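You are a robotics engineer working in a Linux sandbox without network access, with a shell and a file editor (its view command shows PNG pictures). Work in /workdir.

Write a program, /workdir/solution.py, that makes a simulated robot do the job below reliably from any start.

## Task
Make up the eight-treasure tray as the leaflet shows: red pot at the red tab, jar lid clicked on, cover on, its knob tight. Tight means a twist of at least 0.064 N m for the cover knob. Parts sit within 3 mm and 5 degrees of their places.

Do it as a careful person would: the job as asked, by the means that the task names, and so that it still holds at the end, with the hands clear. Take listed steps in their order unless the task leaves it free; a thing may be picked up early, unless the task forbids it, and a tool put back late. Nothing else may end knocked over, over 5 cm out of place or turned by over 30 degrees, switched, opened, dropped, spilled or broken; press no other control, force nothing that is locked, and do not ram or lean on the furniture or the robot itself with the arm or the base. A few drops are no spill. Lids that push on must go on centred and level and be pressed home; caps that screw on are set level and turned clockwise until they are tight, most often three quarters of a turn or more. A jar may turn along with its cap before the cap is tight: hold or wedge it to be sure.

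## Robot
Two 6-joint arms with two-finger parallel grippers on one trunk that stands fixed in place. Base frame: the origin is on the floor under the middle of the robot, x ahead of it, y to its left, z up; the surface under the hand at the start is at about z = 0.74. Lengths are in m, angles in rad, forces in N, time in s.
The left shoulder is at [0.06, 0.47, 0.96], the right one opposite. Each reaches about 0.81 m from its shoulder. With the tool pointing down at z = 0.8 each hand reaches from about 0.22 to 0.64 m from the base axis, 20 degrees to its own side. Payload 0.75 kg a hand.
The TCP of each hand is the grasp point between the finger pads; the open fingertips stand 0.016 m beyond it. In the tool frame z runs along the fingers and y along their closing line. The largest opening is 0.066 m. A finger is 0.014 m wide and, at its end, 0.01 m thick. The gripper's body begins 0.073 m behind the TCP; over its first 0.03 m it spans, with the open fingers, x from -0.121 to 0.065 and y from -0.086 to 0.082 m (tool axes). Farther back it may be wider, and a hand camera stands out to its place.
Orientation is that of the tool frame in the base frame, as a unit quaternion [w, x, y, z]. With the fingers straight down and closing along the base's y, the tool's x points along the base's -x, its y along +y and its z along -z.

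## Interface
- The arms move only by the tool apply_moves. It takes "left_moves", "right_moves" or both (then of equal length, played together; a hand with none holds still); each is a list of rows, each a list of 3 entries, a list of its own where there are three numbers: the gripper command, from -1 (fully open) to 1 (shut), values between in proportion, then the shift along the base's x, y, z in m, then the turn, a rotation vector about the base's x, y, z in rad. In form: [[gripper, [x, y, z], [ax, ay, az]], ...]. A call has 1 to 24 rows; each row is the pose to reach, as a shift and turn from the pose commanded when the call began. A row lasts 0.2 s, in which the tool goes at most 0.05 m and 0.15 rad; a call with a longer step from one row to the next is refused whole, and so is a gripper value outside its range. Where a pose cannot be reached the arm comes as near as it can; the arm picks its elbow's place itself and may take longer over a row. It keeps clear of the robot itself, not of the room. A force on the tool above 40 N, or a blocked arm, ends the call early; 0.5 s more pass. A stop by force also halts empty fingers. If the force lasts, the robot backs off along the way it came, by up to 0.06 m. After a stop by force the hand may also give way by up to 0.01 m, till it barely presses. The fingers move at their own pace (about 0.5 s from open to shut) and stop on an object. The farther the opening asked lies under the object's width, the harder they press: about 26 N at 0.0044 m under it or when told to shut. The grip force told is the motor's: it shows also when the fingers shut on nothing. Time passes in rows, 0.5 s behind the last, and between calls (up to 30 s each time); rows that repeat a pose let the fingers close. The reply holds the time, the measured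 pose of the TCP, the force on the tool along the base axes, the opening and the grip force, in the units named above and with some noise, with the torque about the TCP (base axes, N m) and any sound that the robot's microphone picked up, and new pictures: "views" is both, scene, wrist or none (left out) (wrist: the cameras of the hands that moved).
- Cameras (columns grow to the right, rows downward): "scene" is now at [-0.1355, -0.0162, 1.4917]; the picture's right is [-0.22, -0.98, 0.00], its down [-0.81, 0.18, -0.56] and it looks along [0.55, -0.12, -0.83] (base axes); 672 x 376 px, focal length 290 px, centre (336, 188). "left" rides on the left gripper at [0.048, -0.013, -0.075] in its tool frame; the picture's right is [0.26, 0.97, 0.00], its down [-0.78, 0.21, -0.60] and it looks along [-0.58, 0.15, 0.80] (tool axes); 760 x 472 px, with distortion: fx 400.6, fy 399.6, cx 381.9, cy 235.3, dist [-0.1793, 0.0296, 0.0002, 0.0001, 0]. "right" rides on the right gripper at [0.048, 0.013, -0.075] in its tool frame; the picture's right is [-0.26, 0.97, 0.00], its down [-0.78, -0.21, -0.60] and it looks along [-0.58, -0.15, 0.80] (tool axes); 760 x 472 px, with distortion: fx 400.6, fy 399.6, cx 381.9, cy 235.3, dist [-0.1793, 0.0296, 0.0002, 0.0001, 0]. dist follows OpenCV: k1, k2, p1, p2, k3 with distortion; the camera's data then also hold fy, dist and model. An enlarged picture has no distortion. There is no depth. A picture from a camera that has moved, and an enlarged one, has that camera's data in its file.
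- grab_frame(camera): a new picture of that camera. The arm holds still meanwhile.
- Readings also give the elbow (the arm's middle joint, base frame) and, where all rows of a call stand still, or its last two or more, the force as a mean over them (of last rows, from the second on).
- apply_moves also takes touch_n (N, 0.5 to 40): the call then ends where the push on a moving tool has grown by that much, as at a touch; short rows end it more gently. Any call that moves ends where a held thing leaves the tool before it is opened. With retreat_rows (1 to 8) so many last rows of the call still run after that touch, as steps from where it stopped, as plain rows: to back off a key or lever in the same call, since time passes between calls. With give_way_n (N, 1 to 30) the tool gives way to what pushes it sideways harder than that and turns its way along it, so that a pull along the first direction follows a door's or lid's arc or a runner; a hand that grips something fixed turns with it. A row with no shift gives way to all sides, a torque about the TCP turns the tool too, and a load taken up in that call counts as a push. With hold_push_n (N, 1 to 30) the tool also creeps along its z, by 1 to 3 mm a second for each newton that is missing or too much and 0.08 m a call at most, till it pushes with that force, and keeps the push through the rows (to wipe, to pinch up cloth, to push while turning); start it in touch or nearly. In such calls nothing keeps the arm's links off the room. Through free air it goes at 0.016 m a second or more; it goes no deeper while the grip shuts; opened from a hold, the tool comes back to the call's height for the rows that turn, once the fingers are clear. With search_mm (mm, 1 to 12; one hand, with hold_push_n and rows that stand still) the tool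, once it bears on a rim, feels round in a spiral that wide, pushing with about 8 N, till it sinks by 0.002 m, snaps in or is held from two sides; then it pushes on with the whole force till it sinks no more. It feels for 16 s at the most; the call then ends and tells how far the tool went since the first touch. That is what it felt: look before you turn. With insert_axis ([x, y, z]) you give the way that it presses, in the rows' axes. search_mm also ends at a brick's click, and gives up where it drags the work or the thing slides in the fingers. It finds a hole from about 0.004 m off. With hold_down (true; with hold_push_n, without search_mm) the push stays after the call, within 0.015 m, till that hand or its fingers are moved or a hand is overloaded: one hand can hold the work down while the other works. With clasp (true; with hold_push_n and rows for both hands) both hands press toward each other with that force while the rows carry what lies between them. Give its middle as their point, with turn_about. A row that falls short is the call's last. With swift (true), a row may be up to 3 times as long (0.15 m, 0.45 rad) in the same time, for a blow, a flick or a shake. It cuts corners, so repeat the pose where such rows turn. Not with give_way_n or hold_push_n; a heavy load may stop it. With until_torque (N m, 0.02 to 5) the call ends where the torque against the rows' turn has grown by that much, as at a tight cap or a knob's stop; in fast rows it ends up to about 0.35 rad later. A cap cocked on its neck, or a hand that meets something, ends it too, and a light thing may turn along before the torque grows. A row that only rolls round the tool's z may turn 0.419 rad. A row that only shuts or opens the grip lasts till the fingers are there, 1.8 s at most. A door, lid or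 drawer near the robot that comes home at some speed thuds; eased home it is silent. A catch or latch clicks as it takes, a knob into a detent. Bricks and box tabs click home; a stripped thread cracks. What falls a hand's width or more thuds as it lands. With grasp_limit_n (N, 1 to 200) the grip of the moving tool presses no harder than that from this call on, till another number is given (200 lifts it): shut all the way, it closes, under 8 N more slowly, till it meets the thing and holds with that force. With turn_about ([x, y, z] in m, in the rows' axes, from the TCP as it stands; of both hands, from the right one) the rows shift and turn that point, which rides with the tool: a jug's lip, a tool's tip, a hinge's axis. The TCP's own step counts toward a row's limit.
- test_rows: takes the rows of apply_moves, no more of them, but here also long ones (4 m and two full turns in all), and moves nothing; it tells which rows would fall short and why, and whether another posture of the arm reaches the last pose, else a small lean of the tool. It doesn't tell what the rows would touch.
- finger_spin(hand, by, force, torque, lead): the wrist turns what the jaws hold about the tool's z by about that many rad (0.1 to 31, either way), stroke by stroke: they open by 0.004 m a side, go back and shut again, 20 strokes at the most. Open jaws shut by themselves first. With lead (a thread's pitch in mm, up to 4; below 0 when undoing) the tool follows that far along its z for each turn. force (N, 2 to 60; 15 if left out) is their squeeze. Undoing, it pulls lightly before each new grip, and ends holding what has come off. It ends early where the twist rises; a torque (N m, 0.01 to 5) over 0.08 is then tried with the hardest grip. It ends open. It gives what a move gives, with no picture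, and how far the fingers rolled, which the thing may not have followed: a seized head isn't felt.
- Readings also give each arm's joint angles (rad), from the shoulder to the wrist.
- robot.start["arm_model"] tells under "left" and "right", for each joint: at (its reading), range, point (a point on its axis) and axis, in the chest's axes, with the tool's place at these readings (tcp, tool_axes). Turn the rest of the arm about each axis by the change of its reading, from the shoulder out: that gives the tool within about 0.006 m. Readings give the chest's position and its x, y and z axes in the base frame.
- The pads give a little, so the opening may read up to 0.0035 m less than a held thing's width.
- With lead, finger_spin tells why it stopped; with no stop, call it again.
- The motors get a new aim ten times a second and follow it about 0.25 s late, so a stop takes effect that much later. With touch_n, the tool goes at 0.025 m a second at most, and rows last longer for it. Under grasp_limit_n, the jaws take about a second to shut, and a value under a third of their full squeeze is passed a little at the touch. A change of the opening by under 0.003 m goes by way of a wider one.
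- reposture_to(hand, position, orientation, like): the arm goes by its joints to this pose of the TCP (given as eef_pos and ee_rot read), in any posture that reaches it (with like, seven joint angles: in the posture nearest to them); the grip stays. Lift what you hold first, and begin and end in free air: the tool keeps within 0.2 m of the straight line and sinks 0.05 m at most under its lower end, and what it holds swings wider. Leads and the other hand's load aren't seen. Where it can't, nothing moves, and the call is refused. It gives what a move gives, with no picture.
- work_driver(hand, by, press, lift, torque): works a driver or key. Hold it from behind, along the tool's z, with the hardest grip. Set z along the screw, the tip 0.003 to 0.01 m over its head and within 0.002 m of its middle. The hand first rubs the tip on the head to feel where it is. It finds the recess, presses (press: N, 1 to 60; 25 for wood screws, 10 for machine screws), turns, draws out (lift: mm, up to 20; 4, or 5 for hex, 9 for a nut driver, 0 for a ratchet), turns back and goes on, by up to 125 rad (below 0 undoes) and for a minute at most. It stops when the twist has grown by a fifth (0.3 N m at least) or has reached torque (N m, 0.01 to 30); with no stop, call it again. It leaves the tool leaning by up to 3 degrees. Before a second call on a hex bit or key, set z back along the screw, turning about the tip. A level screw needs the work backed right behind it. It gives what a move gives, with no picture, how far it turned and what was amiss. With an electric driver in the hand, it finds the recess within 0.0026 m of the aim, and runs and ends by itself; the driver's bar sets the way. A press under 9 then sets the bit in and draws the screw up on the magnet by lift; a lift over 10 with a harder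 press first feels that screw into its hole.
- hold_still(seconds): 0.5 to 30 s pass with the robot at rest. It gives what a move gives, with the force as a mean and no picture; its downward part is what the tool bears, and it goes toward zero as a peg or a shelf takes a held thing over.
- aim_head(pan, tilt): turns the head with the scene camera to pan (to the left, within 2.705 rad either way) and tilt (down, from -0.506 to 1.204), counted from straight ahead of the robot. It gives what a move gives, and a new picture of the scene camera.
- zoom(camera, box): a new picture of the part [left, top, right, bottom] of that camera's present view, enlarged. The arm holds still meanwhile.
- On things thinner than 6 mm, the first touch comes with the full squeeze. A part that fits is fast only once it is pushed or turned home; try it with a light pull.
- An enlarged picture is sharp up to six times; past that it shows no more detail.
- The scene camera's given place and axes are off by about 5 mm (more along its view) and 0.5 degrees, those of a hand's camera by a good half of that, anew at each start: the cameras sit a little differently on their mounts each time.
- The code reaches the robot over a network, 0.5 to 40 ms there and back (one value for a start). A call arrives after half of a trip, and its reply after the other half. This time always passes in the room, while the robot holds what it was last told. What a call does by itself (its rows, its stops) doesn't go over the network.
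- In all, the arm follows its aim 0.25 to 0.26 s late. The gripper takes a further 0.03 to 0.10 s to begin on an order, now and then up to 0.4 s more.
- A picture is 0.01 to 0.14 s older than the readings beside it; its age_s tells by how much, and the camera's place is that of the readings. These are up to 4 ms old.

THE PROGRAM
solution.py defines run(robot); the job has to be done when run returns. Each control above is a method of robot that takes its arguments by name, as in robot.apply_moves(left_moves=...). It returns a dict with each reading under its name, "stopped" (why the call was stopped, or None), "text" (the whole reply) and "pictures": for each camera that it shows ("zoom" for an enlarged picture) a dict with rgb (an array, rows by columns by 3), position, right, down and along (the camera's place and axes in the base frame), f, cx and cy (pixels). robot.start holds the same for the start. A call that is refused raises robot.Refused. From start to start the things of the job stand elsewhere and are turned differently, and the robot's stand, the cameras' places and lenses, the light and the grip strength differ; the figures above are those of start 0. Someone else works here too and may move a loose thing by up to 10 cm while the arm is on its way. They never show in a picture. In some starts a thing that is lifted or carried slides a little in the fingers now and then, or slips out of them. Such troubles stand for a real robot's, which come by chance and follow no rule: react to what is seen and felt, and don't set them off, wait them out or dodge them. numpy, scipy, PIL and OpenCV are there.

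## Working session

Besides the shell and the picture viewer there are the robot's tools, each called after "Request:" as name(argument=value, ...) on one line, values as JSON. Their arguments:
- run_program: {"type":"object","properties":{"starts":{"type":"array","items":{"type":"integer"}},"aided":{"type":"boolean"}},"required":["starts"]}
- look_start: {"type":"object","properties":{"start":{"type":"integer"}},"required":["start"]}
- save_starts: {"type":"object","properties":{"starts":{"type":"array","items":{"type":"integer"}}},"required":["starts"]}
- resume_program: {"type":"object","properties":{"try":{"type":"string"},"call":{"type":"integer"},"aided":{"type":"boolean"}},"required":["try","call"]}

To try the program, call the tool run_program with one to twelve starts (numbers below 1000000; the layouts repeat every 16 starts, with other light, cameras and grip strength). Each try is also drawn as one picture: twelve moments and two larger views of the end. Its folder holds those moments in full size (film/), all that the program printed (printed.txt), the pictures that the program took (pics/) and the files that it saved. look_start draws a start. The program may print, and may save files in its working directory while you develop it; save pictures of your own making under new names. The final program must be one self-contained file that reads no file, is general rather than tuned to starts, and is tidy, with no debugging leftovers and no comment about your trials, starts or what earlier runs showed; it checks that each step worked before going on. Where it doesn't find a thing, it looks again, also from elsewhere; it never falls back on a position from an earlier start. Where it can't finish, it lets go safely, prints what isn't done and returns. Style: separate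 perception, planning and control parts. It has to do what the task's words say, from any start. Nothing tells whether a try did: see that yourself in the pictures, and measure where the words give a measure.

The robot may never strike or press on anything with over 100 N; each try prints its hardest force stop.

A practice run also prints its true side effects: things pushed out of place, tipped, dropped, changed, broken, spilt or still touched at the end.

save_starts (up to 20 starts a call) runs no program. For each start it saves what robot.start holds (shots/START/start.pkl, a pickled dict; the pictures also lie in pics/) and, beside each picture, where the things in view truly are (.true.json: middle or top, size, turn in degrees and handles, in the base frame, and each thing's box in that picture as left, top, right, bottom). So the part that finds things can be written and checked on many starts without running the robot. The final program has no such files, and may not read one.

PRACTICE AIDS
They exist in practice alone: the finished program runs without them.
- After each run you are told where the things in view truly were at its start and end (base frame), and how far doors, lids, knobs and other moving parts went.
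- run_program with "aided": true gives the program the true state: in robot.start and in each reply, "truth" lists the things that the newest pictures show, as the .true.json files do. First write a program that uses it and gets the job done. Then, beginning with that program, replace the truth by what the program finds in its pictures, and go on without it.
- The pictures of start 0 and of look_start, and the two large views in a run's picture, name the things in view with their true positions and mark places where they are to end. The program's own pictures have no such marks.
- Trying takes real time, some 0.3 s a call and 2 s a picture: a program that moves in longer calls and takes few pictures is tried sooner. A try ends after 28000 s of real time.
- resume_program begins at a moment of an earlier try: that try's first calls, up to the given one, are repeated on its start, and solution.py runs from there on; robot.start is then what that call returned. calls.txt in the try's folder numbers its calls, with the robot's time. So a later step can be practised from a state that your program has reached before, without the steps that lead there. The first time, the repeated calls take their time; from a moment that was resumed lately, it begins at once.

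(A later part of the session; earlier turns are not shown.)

```bash
cd /workdir; cat src/20_vision.py
```

```text
# ======================================================================================================
# Perception: pictures, edges and the fit of models to them
# ======================================================================================================

# paint: hue and its tolerance (degrees), least saturation, most saturation
PAINTS = {
    "red": (1, 12, 0.2, 2), "teal": (176, 16, 0.2, 2), "orange": (23, 9, 0.25, 2), "purple": (277, 18, 0.2, 2),
    "yellow": (48, 9, 0.25, 2), "blue": (224, 16, 0.2, 2), "pink": (336, 14, 0.16, 0.7), "green": (125, 24, 0.2, 2),
    "gold": (43, 13, 0.3, 2),
}


def ramp(values, low, high):
    return np.clip((values - low) / (high - low), 0, 1)


def white_of(rgb):
    """The colour of the light, from the picture's light and nearly grey parts."""
    pixels = rgb[::3, ::3].reshape(-1, 3).astype(np.float32) + 1
    pixels = pixels[pixels.max(axis=1) < 250]
    white = np.ones(3, np.float32)
    for spread in (0.4, 0.2, 0.1):
        balanced = pixels / white
        level = balanced.mean(axis=1)
        grey = np.ptp(balanced, axis=1) < spread * level
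        if grey.sum() < 200:
            break
        grey &= level >= 0.7 * np.percentile(level[grey], 90)
        white = np.median(pixels[grey], axis=0)
    return np.maximum(white, 30)


class Body:
    """Something whose pose is sought. `doubt` holds how far the pose may be off (3 shifts and 3 turns along the
    base axes, about the pivot); None means that it is known."""

    def __init__(self, pose, shape=None, doubt=None, pivot=None):
        self.pose, self.shape, self.doubt, self.pivot = pose, shape, doubt, pivot
        self.spread = None


class View:
    """A picture with its lens; `camera` is the Body of the camera that took it."""

    def __init__(self, picture, camera, white=None):
        self.camera = camera
        self.focal = np.array([picture["f"], picture.get("fy", picture["f"])])
        self.centre = np.array([picture["cx"], picture["cy"]]) - 0.5
        self.dist = picture.get("dist")
        self.white = white_of(picture["rgb"]) if white is None else white
        self.image = cv2.GaussianBlur(picture["rgb"].astype(np.float32) / self.white.astype(np.float32), (0, 0), 0.7)
        self.size = np.array(self.image.shape[1::-1])
        self.hsv = cv2.cvtColor(self.image, cv2.COLOR_RGB2HSV)
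        self.maps = {}

    @property
    def eye(self):
        return self.camera.pose[:3, 3]

    def project(self, points):
        """Pixels of points; those that the lens cannot show come out far outside the picture."""
        local = (np.asarray(points) - self.eye) @ self.camera.pose[:3, :3]
        plane = local[..., :2] / np.maximum(local[..., 2:], 1e-4)
        if self.dist is not None:
            k1, k2, p1, p2, k3 = self.dist
            x, y = plane[..., 0], plane[..., 1]
            r2 = np.minimum(x * x + y * y, 2.5)
            gain = 1 + r2 * (k1 + r2 * (k2 + r2 * k3))
            plane = np.stack([x * gain + 2 * p1 * x * y + p2 * (r2 + 2 * x * x),
                              y * gain + 2 * p2 * x * y + p1 * (r2 + 2 * y * y)], axis=-1)
        return plane * self.focal + self.centre

    def ray(self, pixel):
        plane = (np.asarray(pixel, float) - self.centre) / self.focal
        if self.dist is not None:
            plane = cv2.undistortPoints(plane.reshape(1, 1, 2), np.eye(3), np.asarray(self.dist, float)).ravel()
        return self.camera.pose[:3, :3] @ unit(np.r_[plane, 1.0])

    def on_level(self, pixel, z):
        ray = self.ray(pixel)
        return self.eye + ray * (z - self.eye[2]) / min(ray[2], -1e-3)

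    def holds(self, pixels, margin=0.0):
        return np.all((pixels >= margin) & (pixels <= self.size - 1 - margin), axis=-1)

    def paint_map(self, paint):
        """How well each pixel matches a paint, from 0 to 1."""
        if paint not in self.maps:
            hue, saturation, value = cv2.split(self.hsv)
            if paint == "black":
                match = ramp(value, 0.62, 0.42) * ramp(saturation * value, 0.2, 0.1)
            elif paint == "white":
                match = ramp(value, 0.45, 0.7) * ramp(saturation, 0.32, 0.18)
            else:
                middle, tolerance, low, high = PAINTS[paint]
                match = (ramp(np.abs(wrapped(hue - middle, 360)), 1.5 * tolerance, 0.75 * tolerance)
                         * ramp(saturation, low - 0.1, low + 0.1) * ramp(saturation, high + 0.08, high - 0.08)
                         * ramp(value, 0.14, 0.3))
            self.maps[paint] = match.astype(np.float32)
        return self.maps[paint]


def sampled(image, pixels):
    pixels = pixels.astype(np.float32)
    return cv2.remap(image, pixels[..., 0], pixels[..., 1], cv2.INTER_LINEAR, borderMode=cv2.BORDER_REPLICATE)


class Sighting:
    """The edges of one body that should show in one view, and the places where the picture has such edges."""

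    def __init__(self, view, body, others):
        self.view, self.body = view, body
        eye = carry(inverse(body.pose), view.eye)
        parts = [part for part in body.shape.solids + body.shape.borders if part.paint]
        outlines = [part.outline(eye) for part in parts]
        edges = np.concatenate(outlines)
        paints = np.concatenate([[part.paint] * len(outline) for part, outline in zip(parts, outlines)])
        lighter = np.concatenate([np.full(len(outline), isinstance(part, Border))
                                  for part, outline in zip(parts, outlines)])
        shown = view.holds(view.project(carry(body.pose, edges[:, 0])), 4)
        shown &= np.abs(np.einsum("nj,nj->n", edges[:, 1], unit(eye - edges[:, 0]))) < 0.97
        self.edges, self.paints, self.lighter = edges[shown], paints[shown], lighter[shown]
        if len(self.edges):
            shown = ~self.hidden(eye, others)
            self.edges, self.paints, self.lighter = self.edges[shown], self.paints[shown], self.lighter[shown]
        self.pixels, self.normals = self.in_picture()
        self.offsets = self.strengths = None

    def hidden(self, eye, others):
        """Which edges are hidden, or have the same paint of the same body behind them."""
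        points = self.edges[:, 0]
        sight = unit(points - eye)
        across = unit(np.cross(self.edges[:, 1], sight))
        beside = points - 0.0008 * across * np.sign(np.einsum("nj,nj->n", across, self.edges[:, 2]))[:, None]
        hidden = np.zeros(len(points), bool)
        for solid in self.body.shape.solids:
            hidden |= solid.cuts(points, eye, -0.0002)
            alike = (self.paints == solid.paint) & ~self.lighter
            if alike.any():
                hidden[alike] |= solid.cuts(beside[alike] + 0.3 * sight[alike], eye, -0.0001)
        for other in others:
            if other is not self.body and not other.shape.clear:
                into = inverse(other.pose) @ self.body.pose
                starts, end = carry(into, points - 0.002 * sight), carry(into, eye)
                for solid in other.shape.solids:
                    hidden |= solid.cuts(starts, end, 0.0005)
        return hidden

    def in_picture(self):
        """The edges' pixels and their outward normals in the picture."""
        point, direction, inward = self.edges.transpose(1, 0, 2)
        pixels, ahead, inside = self.view.project(
            carry(self.body.pose, np.stack([point, point + 1e-4 * direction, point + 1e-4 * inward])))
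        normals = unit((ahead - pixels)[:, ::-1] * [1, -1])
        return pixels, normals * np.where(np.einsum("nj,nj->n", normals, inside - pixels) > 0, -1, 1)[:, None]

    def contrast(self, shifts, reach):
        """For each shift of the whole outline in the picture: how much better its inside matches than its outside."""
        total = np.zeros(len(shifts))
        for paint in set(self.paints):
            chosen = np.flatnonzero(self.paints == paint)
            chosen, count = chosen[::1 + len(chosen) // 200], len(chosen)
            pixels, step = self.pixels[chosen] + shifts[:, None], reach * self.normals[chosen]
            match, value = self.view.paint_map(paint), self.view.hsv[..., 2]
            inside, outside = sampled(match, pixels - step), sampled(match, pixels + step)
            lighter = inside * np.clip(4 * (sampled(value, pixels - step) - sampled(value, pixels + step)), -1, 1)
            total += count * np.where(self.lighter[chosen], 0.6 * lighter, inside - outside).mean(axis=1)
        return total

    def search(self, reach):
        """Finds, across each edge and within a reach in pixels, the three best matching steps in the picture."""
        steps = np.arange(-reach - 2.5, reach + 2.75, 0.5)
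        line = self.pixels[:, None] + steps[None, :, None] * self.normals[:, None]
        sideways = self.normals[:, None, ::-1] * [1, -1]
        colours = sum(sampled(self.view.image, line + k * sideways) for k in (-1.2, 0, 1.2)) / 3
        match = np.zeros(line.shape[:2], np.float32)
        for paint in set(self.paints):
            match[self.paints == paint] = sampled(self.view.paint_map(paint), line[self.paints == paint])
        change = colours[:, 2:-6] - colours[:, 6:-2]
        slope = np.linalg.norm(colours[:, 3:-5] - colours[:, 5:-3], axis=2)
        inside, outside = np.maximum(match[:, :-8], match[:, 1:-7]), match[:, 8:]
        size = np.linalg.norm(change, axis=2)
        quality = inside * np.where(self.lighter[:, None], ramp(change.max(axis=2), 0.015, 0.08)
                                    * (change.max(axis=2) > -change.min(axis=2)),
                                    ramp(size, 0.03, 0.16) * (1 - 0.8 * ramp(outside, 0.4, 0.9)))
        left, middle, right = slope[:, :-2], slope[:, 1:-1], slope[:, 2:]
        quality = quality[:, 1:-1] * ((middle >= left) & (middle > right))
        quality *= ramp(middle / ((middle * (quality > 0.3)).max(axis=1, keepdims=True) + 1e-9), 0.15, 0.5)
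        places = steps[5:-5] + 0.25 * np.clip((left - right) / np.minimum(left - 2 * middle + right, -1e-9), -1, 1)
        best = np.argsort(-quality, axis=1)[:, :3]
        self.offsets, self.strengths = np.take_along_axis(places, best, 1), np.take_along_axis(quality, best, 1)

    def misses(self, scale):
        """Each edge's distance in pixels to the step that suits it best, and the weight which that step gets."""
        points = carry(self.body.pose, self.edges[:, 0])
        moved = np.einsum("nj,nj->n", self.view.project(points) - self.pixels, self.normals)
        misses = self.offsets - moved[:, None]
        weights = self.strengths / (1 + (misses / scale) ** 2) ** 2
        best = weights.argmax(axis=1)[:, None]
        return np.take_along_axis(misses, best, 1)[:, 0], np.take_along_axis(weights, best, 1)[:, 0]

    def gradients(self):
        """The edges' points, and how their pixels move along the normals when the points move."""
        points = carry(self.body.pose, self.edges[:, 0])
        moved = self.view.project(points + 1e-5 * np.eye(3)[:, None]) - self.view.project(points)
        return points, np.einsum("knj,nj->nk", moved, self.normals) / 1e-5

    def found(self):
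        """How many of the edges have a step right where they should be."""
        misses, weights = self.misses(2.0)
        return int(np.sum((np.abs(misses) < 1.3) & (weights > 0.15)))


class Fit:
    """Moves bodies and cameras, as far as their doubt allows, until the bodies' edges lie on the pictures' edges."""

    PIXEL_NOISE = 1.5

    def __init__(self, views, sought, others=()):
        self.views, self.sought = list(views), list(sought)
        self.others = self.sought + [body for body in others if body not in self.sought]
        cameras = {id(view.camera): view.camera for view in self.views}.values()
        self.free = [body for body in (*cameras, *self.sought) if body.doubt is not None]
        self.origins = [body.pose for body in self.free]
        self.pivots = [self.pivot_of(body) for body in self.free]
        self.twists = np.zeros((len(self.free), 6))
        self.sightings = []

    @staticmethod
    def pivot_of(body):
        return body.pose[:3, 3] if body.pivot is None else body.pivot

    def sight(self):
        self.sightings = [Sighting(view, body, self.others) for view in self.views for body in self.sought]
        self.sightings = [sighting for sighting in self.sightings if len(sighting.edges) >= 4]

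    def solve(self, equations):
        """One Gauss-Newton step on (sighting, misses, weights) triples."""
        size = 6 * len(self.free)
        if not size:
            return
        prior = np.concatenate([1 / np.square(body.doubt) for body in self.free])
        normal, pull = np.diag(prior), -prior * self.twists.ravel()
        for sighting, misses, weights in equations:
            points, gradients = sighting.gradients()
            jacobian = np.zeros((len(points), size))
            for body, sign in ((sighting.body, 1), (sighting.view.camera, -1)):
                if body in self.free:
                    k = self.free.index(body)
                    arms = points - self.pivots[k] - self.twists[k, :3]
                    jacobian[:, 6 * k:6 * k + 6] = sign * np.hstack([gradients, np.cross(arms, gradients)])
            weighted = jacobian.T * weights / self.PIXEL_NOISE ** 2
            normal += weighted @ jacobian
            pull += weighted @ misses
        covariance = np.linalg.inv(normal)
        self.twists += (covariance @ pull).reshape(-1, 6)
        for k, body in enumerate(self.free):
            body.pose = twisted(self.origins[k], self.twists[k], self.pivots[k])
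            body.spread = np.sqrt(np.diag(covariance)[6 * k:6 * k + 6])

    def slide(self, groups, reach):
        """Coarse start: for each (view, bodies) group, finds the shift in the picture, of up to `reach` pixels, that
        suits the bodies' outlines best, and moves what is free by that much."""
        self.sight()
        equations = []
        for view, bodies in groups:
            sightings = [s for s in self.sightings if s.view is view and s.body in bodies]
            best = np.zeros(2)
            for span, step in ((reach, max(2.0, reach / 16)), (4.0, 1.0)):
                shifts = best + np.mgrid[-span:span + 0.1:step, -span:span + 0.1:step].reshape(2, -1).T
                scores = sum(sighting.contrast(shifts, 1.5 + step / 2) for sighting in sightings)
                best = shifts[np.argmax(scores - 1e-3 * np.linalg.norm(shifts, axis=1))]
            equations += [(s, s.normals @ best, np.full(len(s.edges), 0.2)) for s in sightings]
        self.solve(equations)
        return self

    def refine(self, reaches=(9, 5, 3)):
        for reach in reaches:
            self.sight()
            for sighting in self.sightings:
                sighting.search(reach)
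            for scale in (0.9, 0.6, 0.45, 0.35):
                self.solve([(s, *s.misses(scale * reach)) for s in self.sightings])
        return self

    def support(self, body, view=None):
        """How many of a body's edges were found, and which share of those that should show."""
        sightings = [s for s in self.sightings if s.body is body and view in (None, s.view)]
        found = sum(sighting.found() for sighting in sightings)
        return found, found / max(1, sum(len(sighting.edges) for sighting in sightings))
```

```bash
cd /workdir; cat dev/geo.py dev/kin.py dev/base.py dev/base2.py dev/mont.py
```

```text
import json,glob,pickle,sys
for f in ('00_head','10_shapes','20_vision'): exec(open(f'/workdir/src/{f}.py').read())
np.set_printoptions(precision=2,suppress=True,linewidth=200)
def load(path):
    p=json.load(open(path+'.json')); p['rgb']=cv2.imread(path+'.png')[...,::-1].copy(); return p
def campose(p):
    R=np.array([p['right'],p['down'],p['along']]).T
    return pose_of(p['position'],Rotation.from_matrix(R).as_matrix())
def draw(view,fit,scale=2,crop=True):
    im=np.clip(view.image*170,0,255).astype(np.uint8)[...,::-1]
    im=cv2.resize(im,None,fx=scale,fy=scale,interpolation=cv2.INTER_CUBIC)
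    allp=[]
    for s in fit.sightings:
        if s.view is not view: continue
        px,_=s.in_picture(); allp.append(px)
        ok=np.ones(len(px),bool)
        if s.offsets is not None:
            m,w=s.misses(2.0); ok=(abs(m)<1.3)&(w>0.15)
        for u,o in zip(px,ok):
            cv2.circle(im,tuple(np.round(((u+0.5)*scale-0.5)*16).astype(int)),20,(0,255,0) if o else (255,0,255),-1,cv2.LINE_AA,4)
    if crop and allp:
        a=np.vstack(allp)*scale; lo=np.maximum(a.min(0)-25,0).astype(int); hi=(a.max(0)+25).astype(int)
        im=im[lo[1]:hi[1],lo[0]:hi[0]]
    return im
def tile(ims,out,cols=2,w=760,h=480):
    o=[]
    for im in ims:
        k=min(w/im.shape[1],h/im.shape[0]); im=cv2.resize(im,None,fx=k,fy=k,interpolation=cv2.INTER_AREA if k<1 else cv2.INTER_CUBIC)
        t=np.zeros((h,w,3),np.uint8); t[:im.shape[0],:im.shape[1]]=im[:h,:w]; o.append(t)
    while len(o)%cols: o.append(np.zeros_like(o[0]))
    cv2.imwrite(out,np.vstack([np.hstack(o[r:r+cols]) for r in range(0,len(o),cols)]))
def geofit(make,P,names,fit_factory,iters=3,prior=None):
    """alternate: refine poses, then joint GN on shape params using nearest outline samples"""
    pass
T8=np.tan(np.pi/8)
def wedge(x0,x1,w1,z):  # x0 narrow end (+x), x1 wide end
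    w0=w1-(x0-x1)*T8
    return np.array([[x0,-w0,z],[x0,w0,z],[x1,w1,z],[x1,-w1,z]])
def pot(P,paint):
    l,w,h,rim,hx,hl,hw,ht=[P[k] for k in 'l w h rim hx hl hw ht'.split()]
    top=wedge(l/2,-l/2,w/2,h)
    inner=wedge(l/2-rim,-l/2+rim,w/2-rim*T8-rim/np.cos(np.pi/8),h)
    c=0.0008
    fin=np.vstack([box([hx-hl/2,hx+hl/2],[-hw/2,hw/2],[h,ht-c]),box([hx-hl/2+c,hx+hl/2-c],[-hw/2+c,hw/2-c],[ht])])
    cut=lambda a,b,s,t:[a+(b-a)*s,a+(b-a)*t]
    return Shape([Solid(np.vstack([top,top*[1,1,0]]),paint),Solid(fin,paint)],
        [Border(top,paint,fold=True),Border(cut(inner[2],inner[1],0.05,0.85),paint,closed=False),Border(cut(inner[0],inner[3],0.15,0.95),paint,closed=False),
         Border(cut(inner[3],inner[2],0.05,0.38),paint,closed=False),Border(cut(inner[3],inner[2],0.62,0.95),paint,closed=False)])
POT=dict(l=0.075,w=0.085,h=0.032,rim=0.006,hx=-0.006,hl=0.026,hw=0.012,ht=0.0505)
def tray(P):
    g=lambda s:[P[k] for k in s.split()]
    A,zl,ao,ai,zt,ch,zc=g('A zl ao ai zt ch zc')
    dz,dw,dc,ra,rw,rz_=g('dz dw dc ra rw rz')
    lo=P['zb']
    S=[Solid(np.vstack([octagon(A,0),octagon(A,0.004)]),'black',spacing=0.004)]
    S+=octagon_walls([(A,0.004),(A,zl),(ai,zl),(ai,0.004)],'black')
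    S+=octagon_walls([(ao,zl),(ao,zt-zc),(ao-ch,zt),(ai+P['chi'],zt),(ai,zt-P['zci']),(ai,zt-P['zg'])],'gold')
    S+=octagon_walls([(ra-rw,lo),(ra-rw,rz_-dc),(ra,rz_),(ra+rw,rz_-dc),(ra+rw,lo)],'gold')
    d=np.array([[x,y,z] for x in ((ra+rw)/np.cos(np.pi/8)+0.001,ai/np.cos(np.pi/8)-0.001) for y,z in ((-dw,lo),(-dw,dz-dc),(0,dz),(dw,dz-dc),(dw,lo))])
    S+=[Solid(d@rot_z((k+0.5)*np.pi/4).T,'gold',lambda a,b:length(a-b)>0.03 and a[2]>lo+0.002,0.004) for k in range(8)]
    return Shape(S)
TRAY=dict(A=0.1175,zl=0.021,ao=0.112,ai=0.108,zt=0.030,ch=0.002,zc=0.004,chi=0.0003,zci=0.0003,zg=0.004,dz=0.02,dw=0.0015,dc=0.003,ra=0.030,rw=0.0015,rz=0.02,zb=0.005)
def cover(P):
    A,h,fw,fh,bh,dr,dh,sr,sh=[P[k] for k in 'A h fw fh bh dr dh sr sh'.split()]
    S=octagon_walls([(A,h),(A,h-fh),(A-fw,h-fh),(A-fw,h)],'gold')
    S+=octagon_walls([(A,0),(A,bh),(A-0.0005,bh),(A-0.0005,0)],'gold')
    S+=[Solid(turned_body([(dr,h-fh),(dr-0.0005,dh)],32),'gold'),Solid(turned_body([(sr,dh),(sr,sh-0.0012),(sr-0.001,sh)],16),'gold',spacing=0.001)]
    return Shape(S,clear=True)
COVER=dict(A=0.1165,h=0.0425,fw=0.004,fh=0.0006,bh=0.003,dr=0.015,dh=0.0445,sr=0.003,sh=0.054)
def jar(P):
    r,h,nr,ni,ht=[P[k] for k in 'r h nr ni ht'.split()]
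    return Shape([Solid(turned_body([(r-0.002,0),(r,0.002),(r,h-0.002),(r-0.002,h)]),'white'),Solid(turned_body([(nr,h),(nr,ht)]),'white')],
       [Border(ring(nr,ht),'white'),Border(ring(ni,ht)[::-1],'white')])
JAR=dict(r=0.0275,h=0.038,nr=0.024,ni=0.021,ht=0.046)
def lid(P):
    r,h,c=[P[k] for k in 'r h c'.split()]
    return Shape([Solid(turned_body([(r,0),(r,h-c),(r-0.3*c,h-0.3*c),(r-c,h)]),'gold')])
LID=dict(r=0.0285,h=0.012,c=0.002)
def knob(P):
    r,h0,h,c,br=[P[k] for k in 'r h0 h c br'.split()]
    return Shape([Solid(turned_body([(r-c,h0),(r,h0+c),(r,h-c),(r-c,h)],24),'red'),Solid(turned_body([(br,0),(br,h0)],24),'gold')])
KNOB=dict(r=0.0145,h0=0.008,h=0.026,c=0.001,br=0.01)
from scipy.spatial import cKDTree
def shapefit(fit,make,P,names,bodies,sig=0.002,outer=3):
    """joint GN on shape params + poses of a Fit"""
    P=dict(P); P0=dict(P)
    for it in range(outer):
        for b,a in bodies: b.shape=make(P,*a)
        fit.refine((4,3))
        ns=len(names); size=6*len(fit.free)+ns
        prior=np.r_[np.concatenate([1/np.square(b.doubt) for b in fit.free]),np.full(ns,1/sig**2)]
        N=np.diag(prior); g=-prior*np.r_[fit.twists.ravel(),[P[n]-P0[n] for n in names]]
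        alt={}
        for n in names:
            Q=dict(P); Q[n]+=1e-4
            alt[n]={id(b):make(Q,*a) for b,a in bodies}
        for s in fit.sightings:
            m,w=s.misses(1.5); pts,gr=s.gradients(); J=np.zeros((len(m),size))
            for body,sign in ((s.body,1),(s.view.camera,-1)):
                if body in fit.free:
                    k=fit.free.index(body); J[:,6*k:6*k+6]=sign*np.hstack([gr,np.cross(pts-fit.pivots[k]-fit.twists[k,:3],gr)])
            if id(s.body) in alt[names[0]]:
                eye=carry(inverse(s.body.pose),s.view.eye)
                for j,n in enumerate(names):
                    sh=alt[n][id(s.body)]
                    E=np.concatenate([p.outline(eye) for p in sh.solids+sh.borders if p.paint])
                    key=lambda e:np.hstack([e[:,0],0.004*e[:,2]])
                    dd,i=cKDTree(key(E)).query(key(s.edges))
                    d=E[i,0]-s.edges[:,0]; d-=E[i,1]*np.einsum('nj,nj->n',d,E[i,1])[:,None]
                    d[np.linalg.norm(d,axis=1)>4e-4]=0
                    J[:,size-ns+j]=np.einsum('nj,nj->n',d@s.body.pose[:3,:3].T,gr)/1e-4
            W=J.T*w/1.5**2; N+=W@J; g+=W@m
        C=np.linalg.inv(N); x=C@g
        for j,n in enumerate(names): P[n]+=x[size-ns+j]
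        fit.twists+=x[:size-ns].reshape(-1,6)
        for k,b in enumerate(fit.free): b.pose=twisted(fit.origins[k],fit.twists[k],fit.pivots[k])
    print('  '.join('%s=%.2f(%.2f)'%(n,P[n]*1e3,np.sqrt(C[size-ns+j,size-ns+j])*1e3) for j,n in enumerate(names)))
    for b,a in bodies: b.shape=make(P,*a)
    fit.refine((3,))
    return P
def handview(f,white=None,cam=None):
    p=load(f)
    if cam is None:
        cam=Body(campose(p),doubt=[.006]*3+[.05]*3); cam.pivot=cam.pose[:3,3]+0.09*cam.pose[:3,2]
        cam.pose=twisted(cam.pose,np.r_[-0.003,0.002,0,np.array([1,0.5,2.4])*DEG],cam.pivot) if 'right' in f else cam.pose
    return View(p,cam,white)
POT.update(h=0.0314,ht=0.049,hx=-0.0068,hl=0.025)
def tray(P):
    g=lambda s:[P[k] for k in s.split()]
    A,zl,ao,ai,zt,ch,zc=g('A zl ao ai zt ch zc')
    dz,dw,dc,ra,rw,rz_=g('dz dw dc ra rw rz')
    lo=P['zb']
    S=[Solid(np.vstack([octagon(A,0),octagon(A,0.004)]),'black',lambda a,b:max(a[2],b[2])<0.001,spacing=0.004)]
    S+=octagon_walls([(A,0.004),(A,zl),(ai,zl),(ai,0.004)],'black',zl-0.001)
    S+=octagon_walls([(ao,zl),(ao,zt-zc),(ao-ch,zt),(ai+P['chi'],zt),(ai,zt-P['zci']),(ai,zl)],'gold',zl+0.001)
    S+=octagon_walls([(ra-rw,lo),(ra-rw,rz_-dc),(ra,rz_),(ra+rw,rz_-dc),(ra+rw,lo)],'gold',lo+0.001)
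    d=np.array([[x,y,z] for x in ((ra+rw)/np.cos(np.pi/8)+0.001,ai/np.cos(np.pi/8)-0.001) for y,z in ((-dw,lo),(-dw,dz-dc),(0,dz),(dw,dz-dc),(dw,lo))])
    S+=[Solid(d@rot_z((k+0.5)*np.pi/4).T,'gold',lambda a,b:length(a-b)>0.03 and a[2]>lo+0.002,0.004) for k in range(8)]
    return Shape(S)
TRAY.update(zl=0.019,ao=0.1113,ai=0.1084,zt=0.029,ch=0.0012,zc=0.002,dz=0.0198,dw=0.0014,ra=0.0306,rw=0.0015,rz=0.0198)
POT.update(l=0.074,w=0.0837,h=0.032,ht=0.0495,hx=-0.0075,hl=0.024)
TRAY.update(A=0.1175,zl=0.020,ao=0.1126,ai=0.1085,zt=0.0286,dz=0.0198,dw=0.0015,ra=0.0305,rw=0.0016,rz=0.0198)
COVER.update(A=0.1166,h=0.0423,dr=0.0153,dh=0.044,sh=0.053)
import numpy as np
from scipy.spatial.transform import Rotation as Rot
def rx(a):
    c,s=np.cos(a),np.sin(a); return np.array([[1,0,0],[0,c,-s],[0,s,c]])
def ry(a):
    c,s=np.cos(a),np.sin(a); return np.array([[c,0,s],[0,1,0],[-s,0,c]])
def rz(a):
    c,s=np.cos(a),np.sin(a); return np.array([[c,-s,0],[s,c,0],[0,0,1]])
L1,A1,L2,L3=np.hypot(.3,.06),np.arctan2(.06,.3),0.3,0.1997
CT=np.array([[0,0,1.],[0,1,0],[-1,0,0]])
SH={'left':np.array([.06,.47,.96]),'right':np.array([.06,-.47,.96])}
LO=np.array([-3.054,-1.815,0.035,-3.054,-1.833,-3.054]); HI=np.array([3.054,1.222,3.107,3.054,2.199,3.054])
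def canon(h,q7):
    s=1 if h=='right' else -1
    return np.array([s*q7[0],q7[1],q7[3],s*q7[4],q7[5],s*q7[6]])
def fk(h,q):
    p=q[1]+q[2]-np.pi/2
    R=rz(q[0])@ry(p)@rx(q[3])@ry(q[4])@rx(q[5])@CT
    w=SH[h]+rz(q[0])@np.array([L1*np.sin(q[1]+A1)+L2*np.cos(p),0,L1*np.cos(q[1]+A1)-L2*np.sin(p)])
    return w+L3*R[:,2],R
def ik(h,p,R):
    w=np.asarray(p)-L3*R[:,2]-SH[h]
    d=np.linalg.norm(w)
    if d>L1+L2-1e-4: return None
    q0=np.arctan2(w[1],w[0]); el=np.arctan2(w[2],np.hypot(w[0],w[1]))
    a=np.arccos((L1**2+d*d-L2**2)/(2*L1*d)); b=np.arccos((L2**2+d*d-L1**2)/(2*L2*d))
    q1=np.pi/2-(el+a)-A1; pit=b-el; q2=pit-q1+np.pi/2
    M=(rz(q0)@ry(pit)).T@R@CT.T
    q4=np.arccos(np.clip(M[0,0],-1,1)); q3=np.arctan2(M[1,0],-M[2,0]); q5=np.arctan2(M[0,1],M[0,2])
    return np.array([q0,q1,q2,q3,q4,q5])
import numpy as np, cv2, pickle, time
from scipy.spatial.transform import Rotation as Rot
def quat2R(q): return Rot.from_quat([q[1],q[2],q[3],q[0]]).as_matrix()
DOWN=np.diag([-1.,1,-1])
def Rz(a): return Rot.from_rotvec([0,0,a]).as_matrix()
def Ry(a): return Rot.from_rotvec([0,a,0]).as_matrix()
def tool(yaw,lean=0):
    return Rz(np.radians(yaw))@Ry(-np.radians(lean))@DOWN
def proj(p, c):
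    d=np.array(p)-c['position']
    return np.array([c['cx']+c['f']*d@c['right']/(d@c['along']), c['cy']+c['f']*d@c['down']/(d@c['along'])])
class Bot:
    def __init__(s,robot):
        s.r=robot; s.last=robot.start; s.grip={'left':-1,'right':-1}; s.log=[]
        s.cmd={h:s.pose(h) for h in s.grip}
        s.scene=robot.start['pictures']['scene']
        s.rec('start',robot.start)
    def rec(s,tag,r):
        s.log.append((tag,{k:(v if k!='pictures' else {c:{a:b for a,b in p.items() if a!='rgb'} for c,p in v.items()}) for k,v in r.items()},dict(s.cmd)))
        if 'left_eef_pos' in r: s.last=r
        if 'scene' in r.get('pictures',{}): s.scene=r['pictures']['scene']
        return r
    def pose(s,h): return np.array(s.last[h+'_eef_pos']),quat2R(s.last[h+'_ee_rot'])
    def go(s,h,p,R,views='none',step=0.04,astep=0.12,**kw):
        p0,R0=s.cmd[h]; p=np.array(p,float)
        w=Rot.from_matrix(R@R0.T).as_rotvec(); d=p-p0
        n=int(max(1,np.ceil(np.linalg.norm(d)/step),np.ceil(np.linalg.norm(w)/astep)))
        k=0
        while k<n:
            m=min(24,n-k)
            rows=[[s.grip[h],list(d*i/n),list(w*i/n)] for i in range(1,m+1)]
            k+=m
            r=s.r.apply_moves(**{h+'_moves':rows},views=views if k>=n else 'none',**kw)
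        s.cmd[h]=(p,R); s.rec('go_'+h,r)
        pm,Rm=s.pose(h)
        print(h,'cmd',np.round(p,4),'err mm',np.round((pm-p)*1e3,1),'deg',np.round(np.degrees(Rot.from_matrix(Rm@R.T).as_rotvec()),1),'F',r[h+'_contact_force'],'q',r[h+'_joint angles'],r['stopped'])
        return r
    def setgrip(s,h,g,views='none',**kw):
        s.grip[h]=g
        r=s.r.apply_moves(**{h+'_moves':[[g,[0,0,0],[0,0,0]]]*2},views=views,**kw)
        print(h,'grip',g,r[h+'_finger_gap'],r[h+'_grasp_force'],r['stopped'])
        return s.rec('grip',r)
    def zs(s,p,w):
        u=proj(p,s.scene)
        return s.rec('zoom',s.r.zoom(camera='scene',box=[int(u[0]-w),int(u[1]-w*0.55),int(u[0]+w),int(u[1]+w*0.55)]))
    def grab(s,c): return s.rec('grab',s.r.grab_frame(camera=c))
    def save(s): pickle.dump(s.log,open('log.pkl','wb'))
CAM={'left':np.array([0.048,-0.013,-0.075]),'right':np.array([0.048,0.013,-0.075])}
def view_pose(h,target,dist,yaw,lean):
    R=tool(yaw,lean)
    d=np.array([0,0,0.0])-CAM[h]; d/=np.linalg.norm(d)
    return np.array(target)-R@(d*dist+CAM[h]),R
def hz(b,h,box): return b.rec('zoom',b.r.zoom(camera=h,box=box))
def jgo(b,h,p,R,views='none',quiet=False,**kw):
    q0=ik(h,*b.cmd[h]); q1=ik(h,p,R)
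    if q1 is None or np.any(q1<LO+.03) or np.any(q1>HI-.03) or q1[4]<0.3:
        print('UNREACHABLE',h,np.round(p,3),q1); return None
    n=2
    while True:
        P=[fk(h,q0+(q1-q0)*(0.5-0.5*np.cos(np.pi*i/n))) for i in range(n+1)]
        if all(np.linalg.norm(a[0]-c[0])<0.045 and Rot.from_matrix(a[1]@c[1].T).magnitude()<0.135 for a,c in zip(P,P[1:])): break
        n+=1
    P=P[1:]
    while P:
        chunk,P=P[:20],P[20:]
        p0,R0=b.cmd[h]
        rows=[[b.grip[h],list(a-p0),list(Rot.from_matrix(A@R0.T).as_rotvec())] for a,A in chunk]
        r=b.r.apply_moves(**{h+'_moves':rows},views=views if not P else 'none',**kw)
        b.cmd[h]=chunk[-1]; b.rec('go_'+h,r)
        if r['stopped']: b.cmd[h]=b.pose(h); print(r['stopped']); break
    pm,Rm=b.pose(h)
    if not quiet: print(h,'cmd',np.round(p,4),'err mm',np.round((pm-p)*1e3,1),'deg',np.round(np.degrees(Rot.from_matrix(Rm@R.T).as_rotvec()),1),'F',r[h+'_contact_force'],'q',r[h+'_joint angles'],[k for k in r if 'reach' in k])
    return r
def ok(h,p,R):
    q1=ik(h,p,R)
    return not(q1 is None or np.any(q1<LO+.03) or np.any(q1>HI-.03) or q1[4]<0.3)
def hop(b,h,p,R,views='none',z=0.93):
    if not ok(h,p,R): print('UNREACHABLE',h,np.round(p,3)); return None
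    q,Q=b.cmd[h]
    if q[2]<z: b.go(h,[q[0],q[1],z],Q)
    if p[2]<z:
        jgo(b,h,np.array([p[0],p[1],z]),R,quiet=True)
        return b.go(h,p,R,views=views)
    return jgo(b,h,p,R,views=views)
import sys, cv2, numpy as np, glob
def mont(files,out,cols=2,scale=1.0,gamma=1.0,label=True):
    ims=[cv2.imread(f) if isinstance(f,str) else f for f in files]
    H=max(i.shape[0] for i in ims); W=max(i.shape[1] for i in ims)
    o=[]
    for f,i in zip(files,ims):
        if gamma!=1: i=(255*(i/255.)**gamma).astype(np.uint8)
        t=np.zeros((H,W,3),np.uint8); t[:i.shape[0],:i.shape[1]]=i
        if scale!=1: t=cv2.resize(t,None,fx=scale,fy=scale,interpolation=cv2.INTER_AREA if scale<1 else cv2.INTER_CUBIC)
        if label and isinstance(f,str): cv2.putText(t,f.split('/')[-1][:-4],(4,14),0,0.45,(0,255,255),1)
        o.append(t)
    while len(o)%cols: o.append(np.zeros_like(o[0]))
    cv2.imwrite(out,np.vstack([np.hstack(o[r:r+cols]) for r in range(0,len(o),cols)]))
if __name__=='__main__':
    mont(sys.argv[5:],sys.argv[1],int(sys.argv[2]),float(sys.argv[3]),float(sys.argv[4]))
```

```bash
cd /workdir; ls runs/005_start0 runs/005_start0/pics | head -150; cat dev/e4.py dev/g3.py dev/g4.py dev/g5.py; cat shots/0/pics/000_scene.true.json | head -80
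```

```text
runs/005_start0:
calls.txt
film
film.png
log.pkl
pics
printed.txt
solution.py

runs/005_start0/pics:
000_left.json
000_left.png
000_right.json
000_right.png
000_scene.json
000_scene.png
005_right.json
005_right.png
009_right.json
009_right.png
013_right.json
013_right.png
018_right.json
018_right.png
022_right.json
022_right.png
025_right.json
025_right.png
028_right.json
028_right.png
032_right.json
032_right.png
033_zoom.json
033_zoom.png
037_right.json
037_right.png
039_zoom.json
039_zoom.png
043_right.json
043_right.png
044_zoom.json
044_zoom.png
049_right.json
049_right.png
050_zoom.json
050_zoom.png
055_right.json
055_right.png
056_zoom.json
056_zoom.png
060_right.json
060_right.png
061_zoom.json
061_zoom.png
065_right.json
065_right.png
066_zoom.json
066_zoom.png
069_right.json
069_right.png
071_right.json
071_right.png
072_right.json
072_right.png
073_right.json
073_right.png
074_right.json
074_right.png
075_right.json
075_right.png
076_right.json
076_right.png
077_right.json
077_right.png
078_right.json
078_right.png
080_right.json
080_right.png
081_right.json
081_right.png
082_right.json
082_right.png
083_right.json
083_right.png
084_right.json
084_right.png
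085_right.json
085_right.png
086_right.json
086_right.png
087_right.json
087_right.png
089_right.json
089_right.png
090_right.json
090_right.png
091_right.json
091_right.png
092_right.json
092_right.png
093_right.json
093_right.png
094_right.json
094_right.png
095_right.json
095_right.png
096_right.json
096_right.png
098_right.json
098_right.png
099_right.json
099_right.png
100_right.json
100_right.png
101_right.json
101_right.png
102_right.json
102_right.png
103_right.json
103_right.png
104_right.json
104_right.png
105_right.json
105_right.png
106_right.json
106_right.png
108_right.json
108_right.png
109_right.json
109_right.png
110_right.json
110_right.png
115_left.json
115_left.png
116_zoom.json
116_zoom.png
118_left.json
118_left.png
119_left.json
119_left.png
122_left.json
122_left.png
123_zoom.json
123_zoom.png
126_left.json
126_left.png
def run(robot):
    b=Bot(robot)
    jgo(b,'left',np.array([0.33,0.42,1.0]),tool(0))
    def v(h,t,d,yaw,lean,z=None):
        p,R=view_pose(h,t,d,yaw,lean)
        if hop(b,h,p,R,views='wrist') and z: hz(b,h,z)
    red=[0.316,-0.135,0.775]
    for yaw,lean in ((110,15),(170,-10),(90,-20),(-60,10)):
        v('right',red,0.17,yaw,lean)
    T=[0.5135,-0.025,0.76]
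    for d,yaw,lean in ((0.36,45,-10),(0.38,45,-20),(0.36,90,5),(0.22,45,20),(0.2,20,20)):
        v('right',T,d,yaw,lean)
    v('right',[0.40,-0.025,0.765],0.17,0,25,[250,100,510,262])
    v('right',[0.45,-0.06,0.765],0.15,90,10,[200,60,560,284])
    Z=[250,110,510,272]
    v('right',[0.342,-0.38,0.775],0.19,0,12,Z)
    v('right',[0.342,-0.38,0.775],0.19,-100,25,Z)
    v('right',[0.342,-0.38,0.775],0.19,0,-25,Z)
    v('right',[0.476,-0.346,0.75],0.2,-70,20,Z)
    v('right',[0.61,-0.359,0.755],0.2,0,30,[310,150,450,237])
    v('right',[0.61,-0.359,0.755],0.2,20,-10,[310,150,450,237])
    p,R=view_pose('right',T,0.3,45,10)
    hop(b,'right',p,R,views='wrist')
    for ax in range(3):
        for sgn in (1,1,1,1,1,1,-1,-1,-1,-1,-1,-1):
            d=np.zeros(3); d[ax]=sgn*0.002
            b.go('right',b.cmd['right'][0]+d,R,views='wrist' if ax<3 else 'none')
    hop(b,'right',np.array([0.35,-0.5,1.0]),tool(0))
    C=[0.506,0.247,0.79]
    v('left',C,0.14,-20,0,[310,150,450,237])
    v('left',C,0.36,-20,-10)
    v('left',C,0.36,-90,-10)
    v('left',[0.42,0.18,0.755],0.2,-60,20,Z)
    v('left',[0.59,0.33,0.755],0.2,170,20,Z)
    for d,yaw,lean in ((0.36,-45,-10),(0.3,-70,15)):
        v('left',T,d,yaw,lean)
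    hop(b,'left',np.array([0.33,0.42,1.0]),tool(0))
    b.save()
exec(open('/workdir/dev/geo.py').read())
T={t['name']:t for t in json.load(open('shots/0/pics/000_scene.true.json'))['things']}
def body(n,sh,dyaw=90,dx=0):
    t=T[n]; return Body(pose_of([t['centre'][0]+dx,t['centre'][1],0.74],rot_z((t['yaw']+dyaw)*DEG)),sh,[3e-4,3e-4,1e-5,1e-5,1e-5,0.005])
cols='red teal orange purple yellow blue green'.split()
pots=[body(c+' snack pot',pot(POT,c)) for c in cols]
t=body('lacquer tray',tray(TRAY),dx=0.0085); t.doubt[0]=0.002
c=body('tray cover',cover(COVER)); j=body('seed jar',jar(JAR)); l=body('jar lid',lid(LID)); k=body('cover knob',knob(KNOB))
p0=load('runs/004_start0/pics/000_scene'); W=white_of(p0['rgb'])
cam=Body(campose(p0),doubt=[.006]*3+[.01]*3)
V=[View(load('runs/004_start0/pics/%03d_zoom'%i),cam) for i in range(59,66)]
print(W,[v.white for v in V])
allb=pots+[t,c,j,l,k]
f=Fit(V,allb).slide([(v,pots) for v in V[2:5]],30).refine((9,5,3))
print('cam',f.twists[0,:3]*1e3,f.twists[0,3:]/DEG)
P=shapefit(f,pot,POT,'l w h rim ht'.split(),[(b,(cc,)) for b,cc in zip(pots,cols)])
# hand views tied in
def hv(fs,bs,zoom={}):
    out=[]
    for fn in fs:
        v=handview(fn); d=[b.doubt for b in bs]
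        for b in bs: b.doubt=None
        Fit([v],bs,allb).slide([(v,bs)],48).refine((12,9,5,3))
        for b,x in zip(bs,d): b.doubt=x
        out.append(v)
        if fn in zoom: out.append(handview(zoom[fn],v.white,v.camera))
    return out
R5='runs/005_start0/pics/%03d_'
H=hv([R5%i+'right' for i in (5,9,13,18,22,25,28,37,69)]+[R5%i+'left' for i in (119,126)],pots+[t])
f=Fit(V+H,allb)
P=shapefit(f,pot,P,'l w h rim ht hx hl'.split(),[(b,(cc,)) for b,cc in zip(pots,cols)])
PT=shapefit(f,tray,TRAY,'A zl ao ai zt dz dw ra rw rz'.split(),[(t,())])
PC=shapefit(f,cover,COVER,'A h fw bh dr dh sh'.split(),[(c,())])
P=shapefit(f,pot,P,'l w h rim ht hx hl'.split(),[(b,(cc,)) for b,cc in zip(pots,cols)])
PT=shapefit(f,tray,PT,'A zl ao ai zt dz dw ra rw rz'.split(),[(t,())])
for b in allb: print(b.pose[:3,3]*1e3,yaw_of(b.pose)/DEG,f.support(b))
for v in H:
    i=H.index(v)
tile([draw(v,f,2,False) for v in [V[i] for i in (0,1,4,5)]],'tmp/a.png',2,900,504)
exec(open('/workdir/dev/geo.py').read())
sys.path.insert(0,'dev'); import kin
from base import quat2R
T={t['name']:t for t in json.load(open('shots/0/pics/000_scene.true.json'))['things']}
def body(n,sh,dyaw=90,dx=0):
    t=T[n]; return Body(pose_of([t['centre'][0]+dx,t['centre'][1],0.74],rot_z((t['yaw']+dyaw)*DEG)),sh)
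cols='red teal orange purple yellow blue green pink'.split()
pots=[body(c+' snack pot',pot(POT,c)) for c in cols]
t=body('lacquer tray',tray(TRAY),dx=0.008); l=body('jar lid',lid(LID)); k=body('cover knob',knob(KNOB))
L=pickle.load(open('runs/005_start0/log.pkl','rb'))
files=sorted(glob.glob('runs/005_start0/pics/*_right.json')+glob.glob('runs/005_start0/pics/*_left.json'))
files=[f[:-5] for f in files if '/000_' not in f]
recs=[(tag[3:],r) for tag,r,cmd in L if tag.startswith('go') and r.get('pictures')]
out=[]
for f,(h,r) in zip(files,recs):
    v=handview(f); c0=campose(load(f))
    assert np.allclose(c0[:3,3],r['pictures'][h]['position'])
    bs=pots+[t,l,k]
    fit=Fit([v],bs).slide([(v,bs)],48).refine((12,9,5,3))
    tool=pose_of(r[h+'_eef_pos'],quat2R(r[h+'_ee_rot']))
    true=v.camera.pose@inverse(c0)@tool
    e=twist_between(tool,true); q=kin.canon(h,r[h+'_joint angles'])
    qt=kin.ik(h,true[:3,3],true[:3,:3]); qr=kin.ik(h,tool[:3,3],tool[:3,:3])
    n=sum(fit.support(b)[0] for b in bs)
    print(f[-9:],n,'mm',e[:3]*1e3,'deg',e[3:]/DEG,'q',q,'dq',None if qt is None else np.round((qt-qr)*1e3))
    out.append((h,q,tool,true,v.camera.spread,n))
pickle.dump(out,open('tmp/g4.pkl','wb'))
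exec(open('/workdir/dev/geo.py').read())
sys.path.insert(0,'dev')
from base import quat2R
for h in ('right','left'):
    Ms=[];K=[]
    for s in range(16):
        d=pickle.load(open(f'shots/{s}/start.pkl','rb')); p=d['pictures'][h]
        M=inverse(pose_of(d[h+'_eef_pos'],quat2R(d[h+'_ee_rot'])))@campose(p); Ms.append(M); K.append([p['f'],p['fy'],p['cx'],p['cy'],p['dist'][0]*100,p['rgb'].shape[1],d[h+'_finger_gap']*1e3])
        if s<6: print(h,s,M[:3,3]*1e3,M[:3,2],K[-1])
    print(np.std([M[:3,3] for M in Ms],0)*1e3)
ims=[]
for s in (0,1,2,4,9,11):
    ims.append(cv2.imread(f'shots/{s}/pics/000_right.png'))
tile([(255*(i/255.)**0.6).astype(np.uint8) for i in ims],'tmp/a.png',3,600,375)
for s in range(16):
    p=pickle.load(open(f'shots/{s}/start.pkl','rb'))['pictures']['scene']
    print(s,p['position'],p['f'],p['rgb'].shape,'dist' in p)
{"time_s": 0.0, "things": [{"name": "lacquer tray", "centre": [0.505, -0.025, 0.755], "size": [0.235, 0.252, 0.031], "yaw": -90.0, "tilt": 0, "foot_top_z": [0.74, 0.771], "box": [258, 126, 333, 188]}, {"name": "red snack pot", "centre": [0.316, -0.135, 0.765], "size": [0.085, 0.075, 0.051], "yaw": -88.0, "tilt": 0, "foot_top_z": [0.74, 0.791], "box": [331, 183, 359, 213]}, {"name": "teal snack pot", "centre": [0.432, -0.239, 0.765], "size": [0.085, 0.075, 0.051], "yaw": -85.0, "tilt": 0, "foot_top_z": [0.74, 0.791], "box": [356, 149, 381, 176]}, {"name": "orange snack pot", "centre": [0.304, 0.333, 0.765], "size": [0.085, 0.075, 0.051], "yaw": 84.0, "tilt": 0, "foot_top_z": [0.74, 0.791], "box": [163, 216, 198, 248]}, {"name": "purple snack pot", "centre": [0.312, 0.098, 0.765], "size": [0.085, 0.075, 0.051], "yaw": -92.0, "tilt": 0, "foot_top_z": [0.74, 0.791], "box": [248, 199, 280, 230]}, {"name": "yellow snack pot", "centre": [0.578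, -0.262, 0.765], "size": [0.085, 0.075, 0.051], "yaw": 5.0, "tilt": 0, "foot_top_z": [0.74, 0.791], "box": [348, 116, 374, 138]}, {"name": "blue snack pot", "centre": [0.33, -0.017, 0.765], "size": [0.085, 0.075, 0.051], "yaw": -94.0, "tilt": 0, "foot_top_z": [0.74, 0.791], "box": [288, 187, 317, 215]}, {"name": "pink snack pot", "centre": [0.315, -0.263, 0.765], "size": [0.085, 0.075, 0.051], "yaw": -80.0, "tilt": 0, "foot_top_z": [0.74, 0.791], "box": [373, 176, 402, 206]}, {"name": "green snack pot", "centre": [0.328, 0.225, 0.765], "size": [0.085, 0.075, 0.051], "yaw": -88.0, "tilt": 0, "foot_top_z": [0.74, 0.791], "box": [201, 203, 235, 234]}, {"name": "seed jar", "centre": [0.342, -0.38, 0.763], "size": [0.056, 0.056, 0.047], "yaw": -100.0, "tilt": 0, "foot_top_z": [0.74, 0.787], "box": [405, 163, 426, 185]}, {"name": "tray cover", "centre": [0.506, 0.247, 0.767], "size": [0.233, 0.233, 0.054], "yaw": -91.0, "tilt": 0, "foot_top_z": [0.74, 0.794], "box": [167, 137, 250, 207]}, {"name": "jar lid", "centre": [0.476, -0.346, 0.746], "size": [0.057, 0.057, 0.012], "yaw": 91.0, "tilt": 0, "foot_top_z": [0.74, 0.752], "box": [382, 141, 399, 156]}, {"name": "cover knob", "centre": [0.61, -0.359, 0.753], "size": [0.03, 0.03, 0.026], "yaw": 167.0, "tilt": 0, "foot_top_z": [0.74, 0.766], "box": [378, 114, 387, 124]}, {"name": "side board", "centre": [0.47, -0.57, 0.795], "size": [0.132, 0.006, 0.099], "yaw": -90.0, "tilt": 0, "foot_top_z": [0.746, 0.845], "box": [435, 116, 479, 139]}, {"name": "sign board", "centre": [0.554, -0.57, 0.813], "size": [0.262, 0.006, 0.134], "yaw": -90.0, "tilt": 0, "foot_top_z": [0.746, 0.88], "box": [408, 89, 486, 128]}, {"name": "side board", "centre": [0.512, -0.57, 0.795], "size": [0.132, 0.006, 0.099], "yaw": -90.0, "tilt": 0, "foot_top_z":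 [0.746, 0.845], "box": [430, 107, 473, 130]}]}
```

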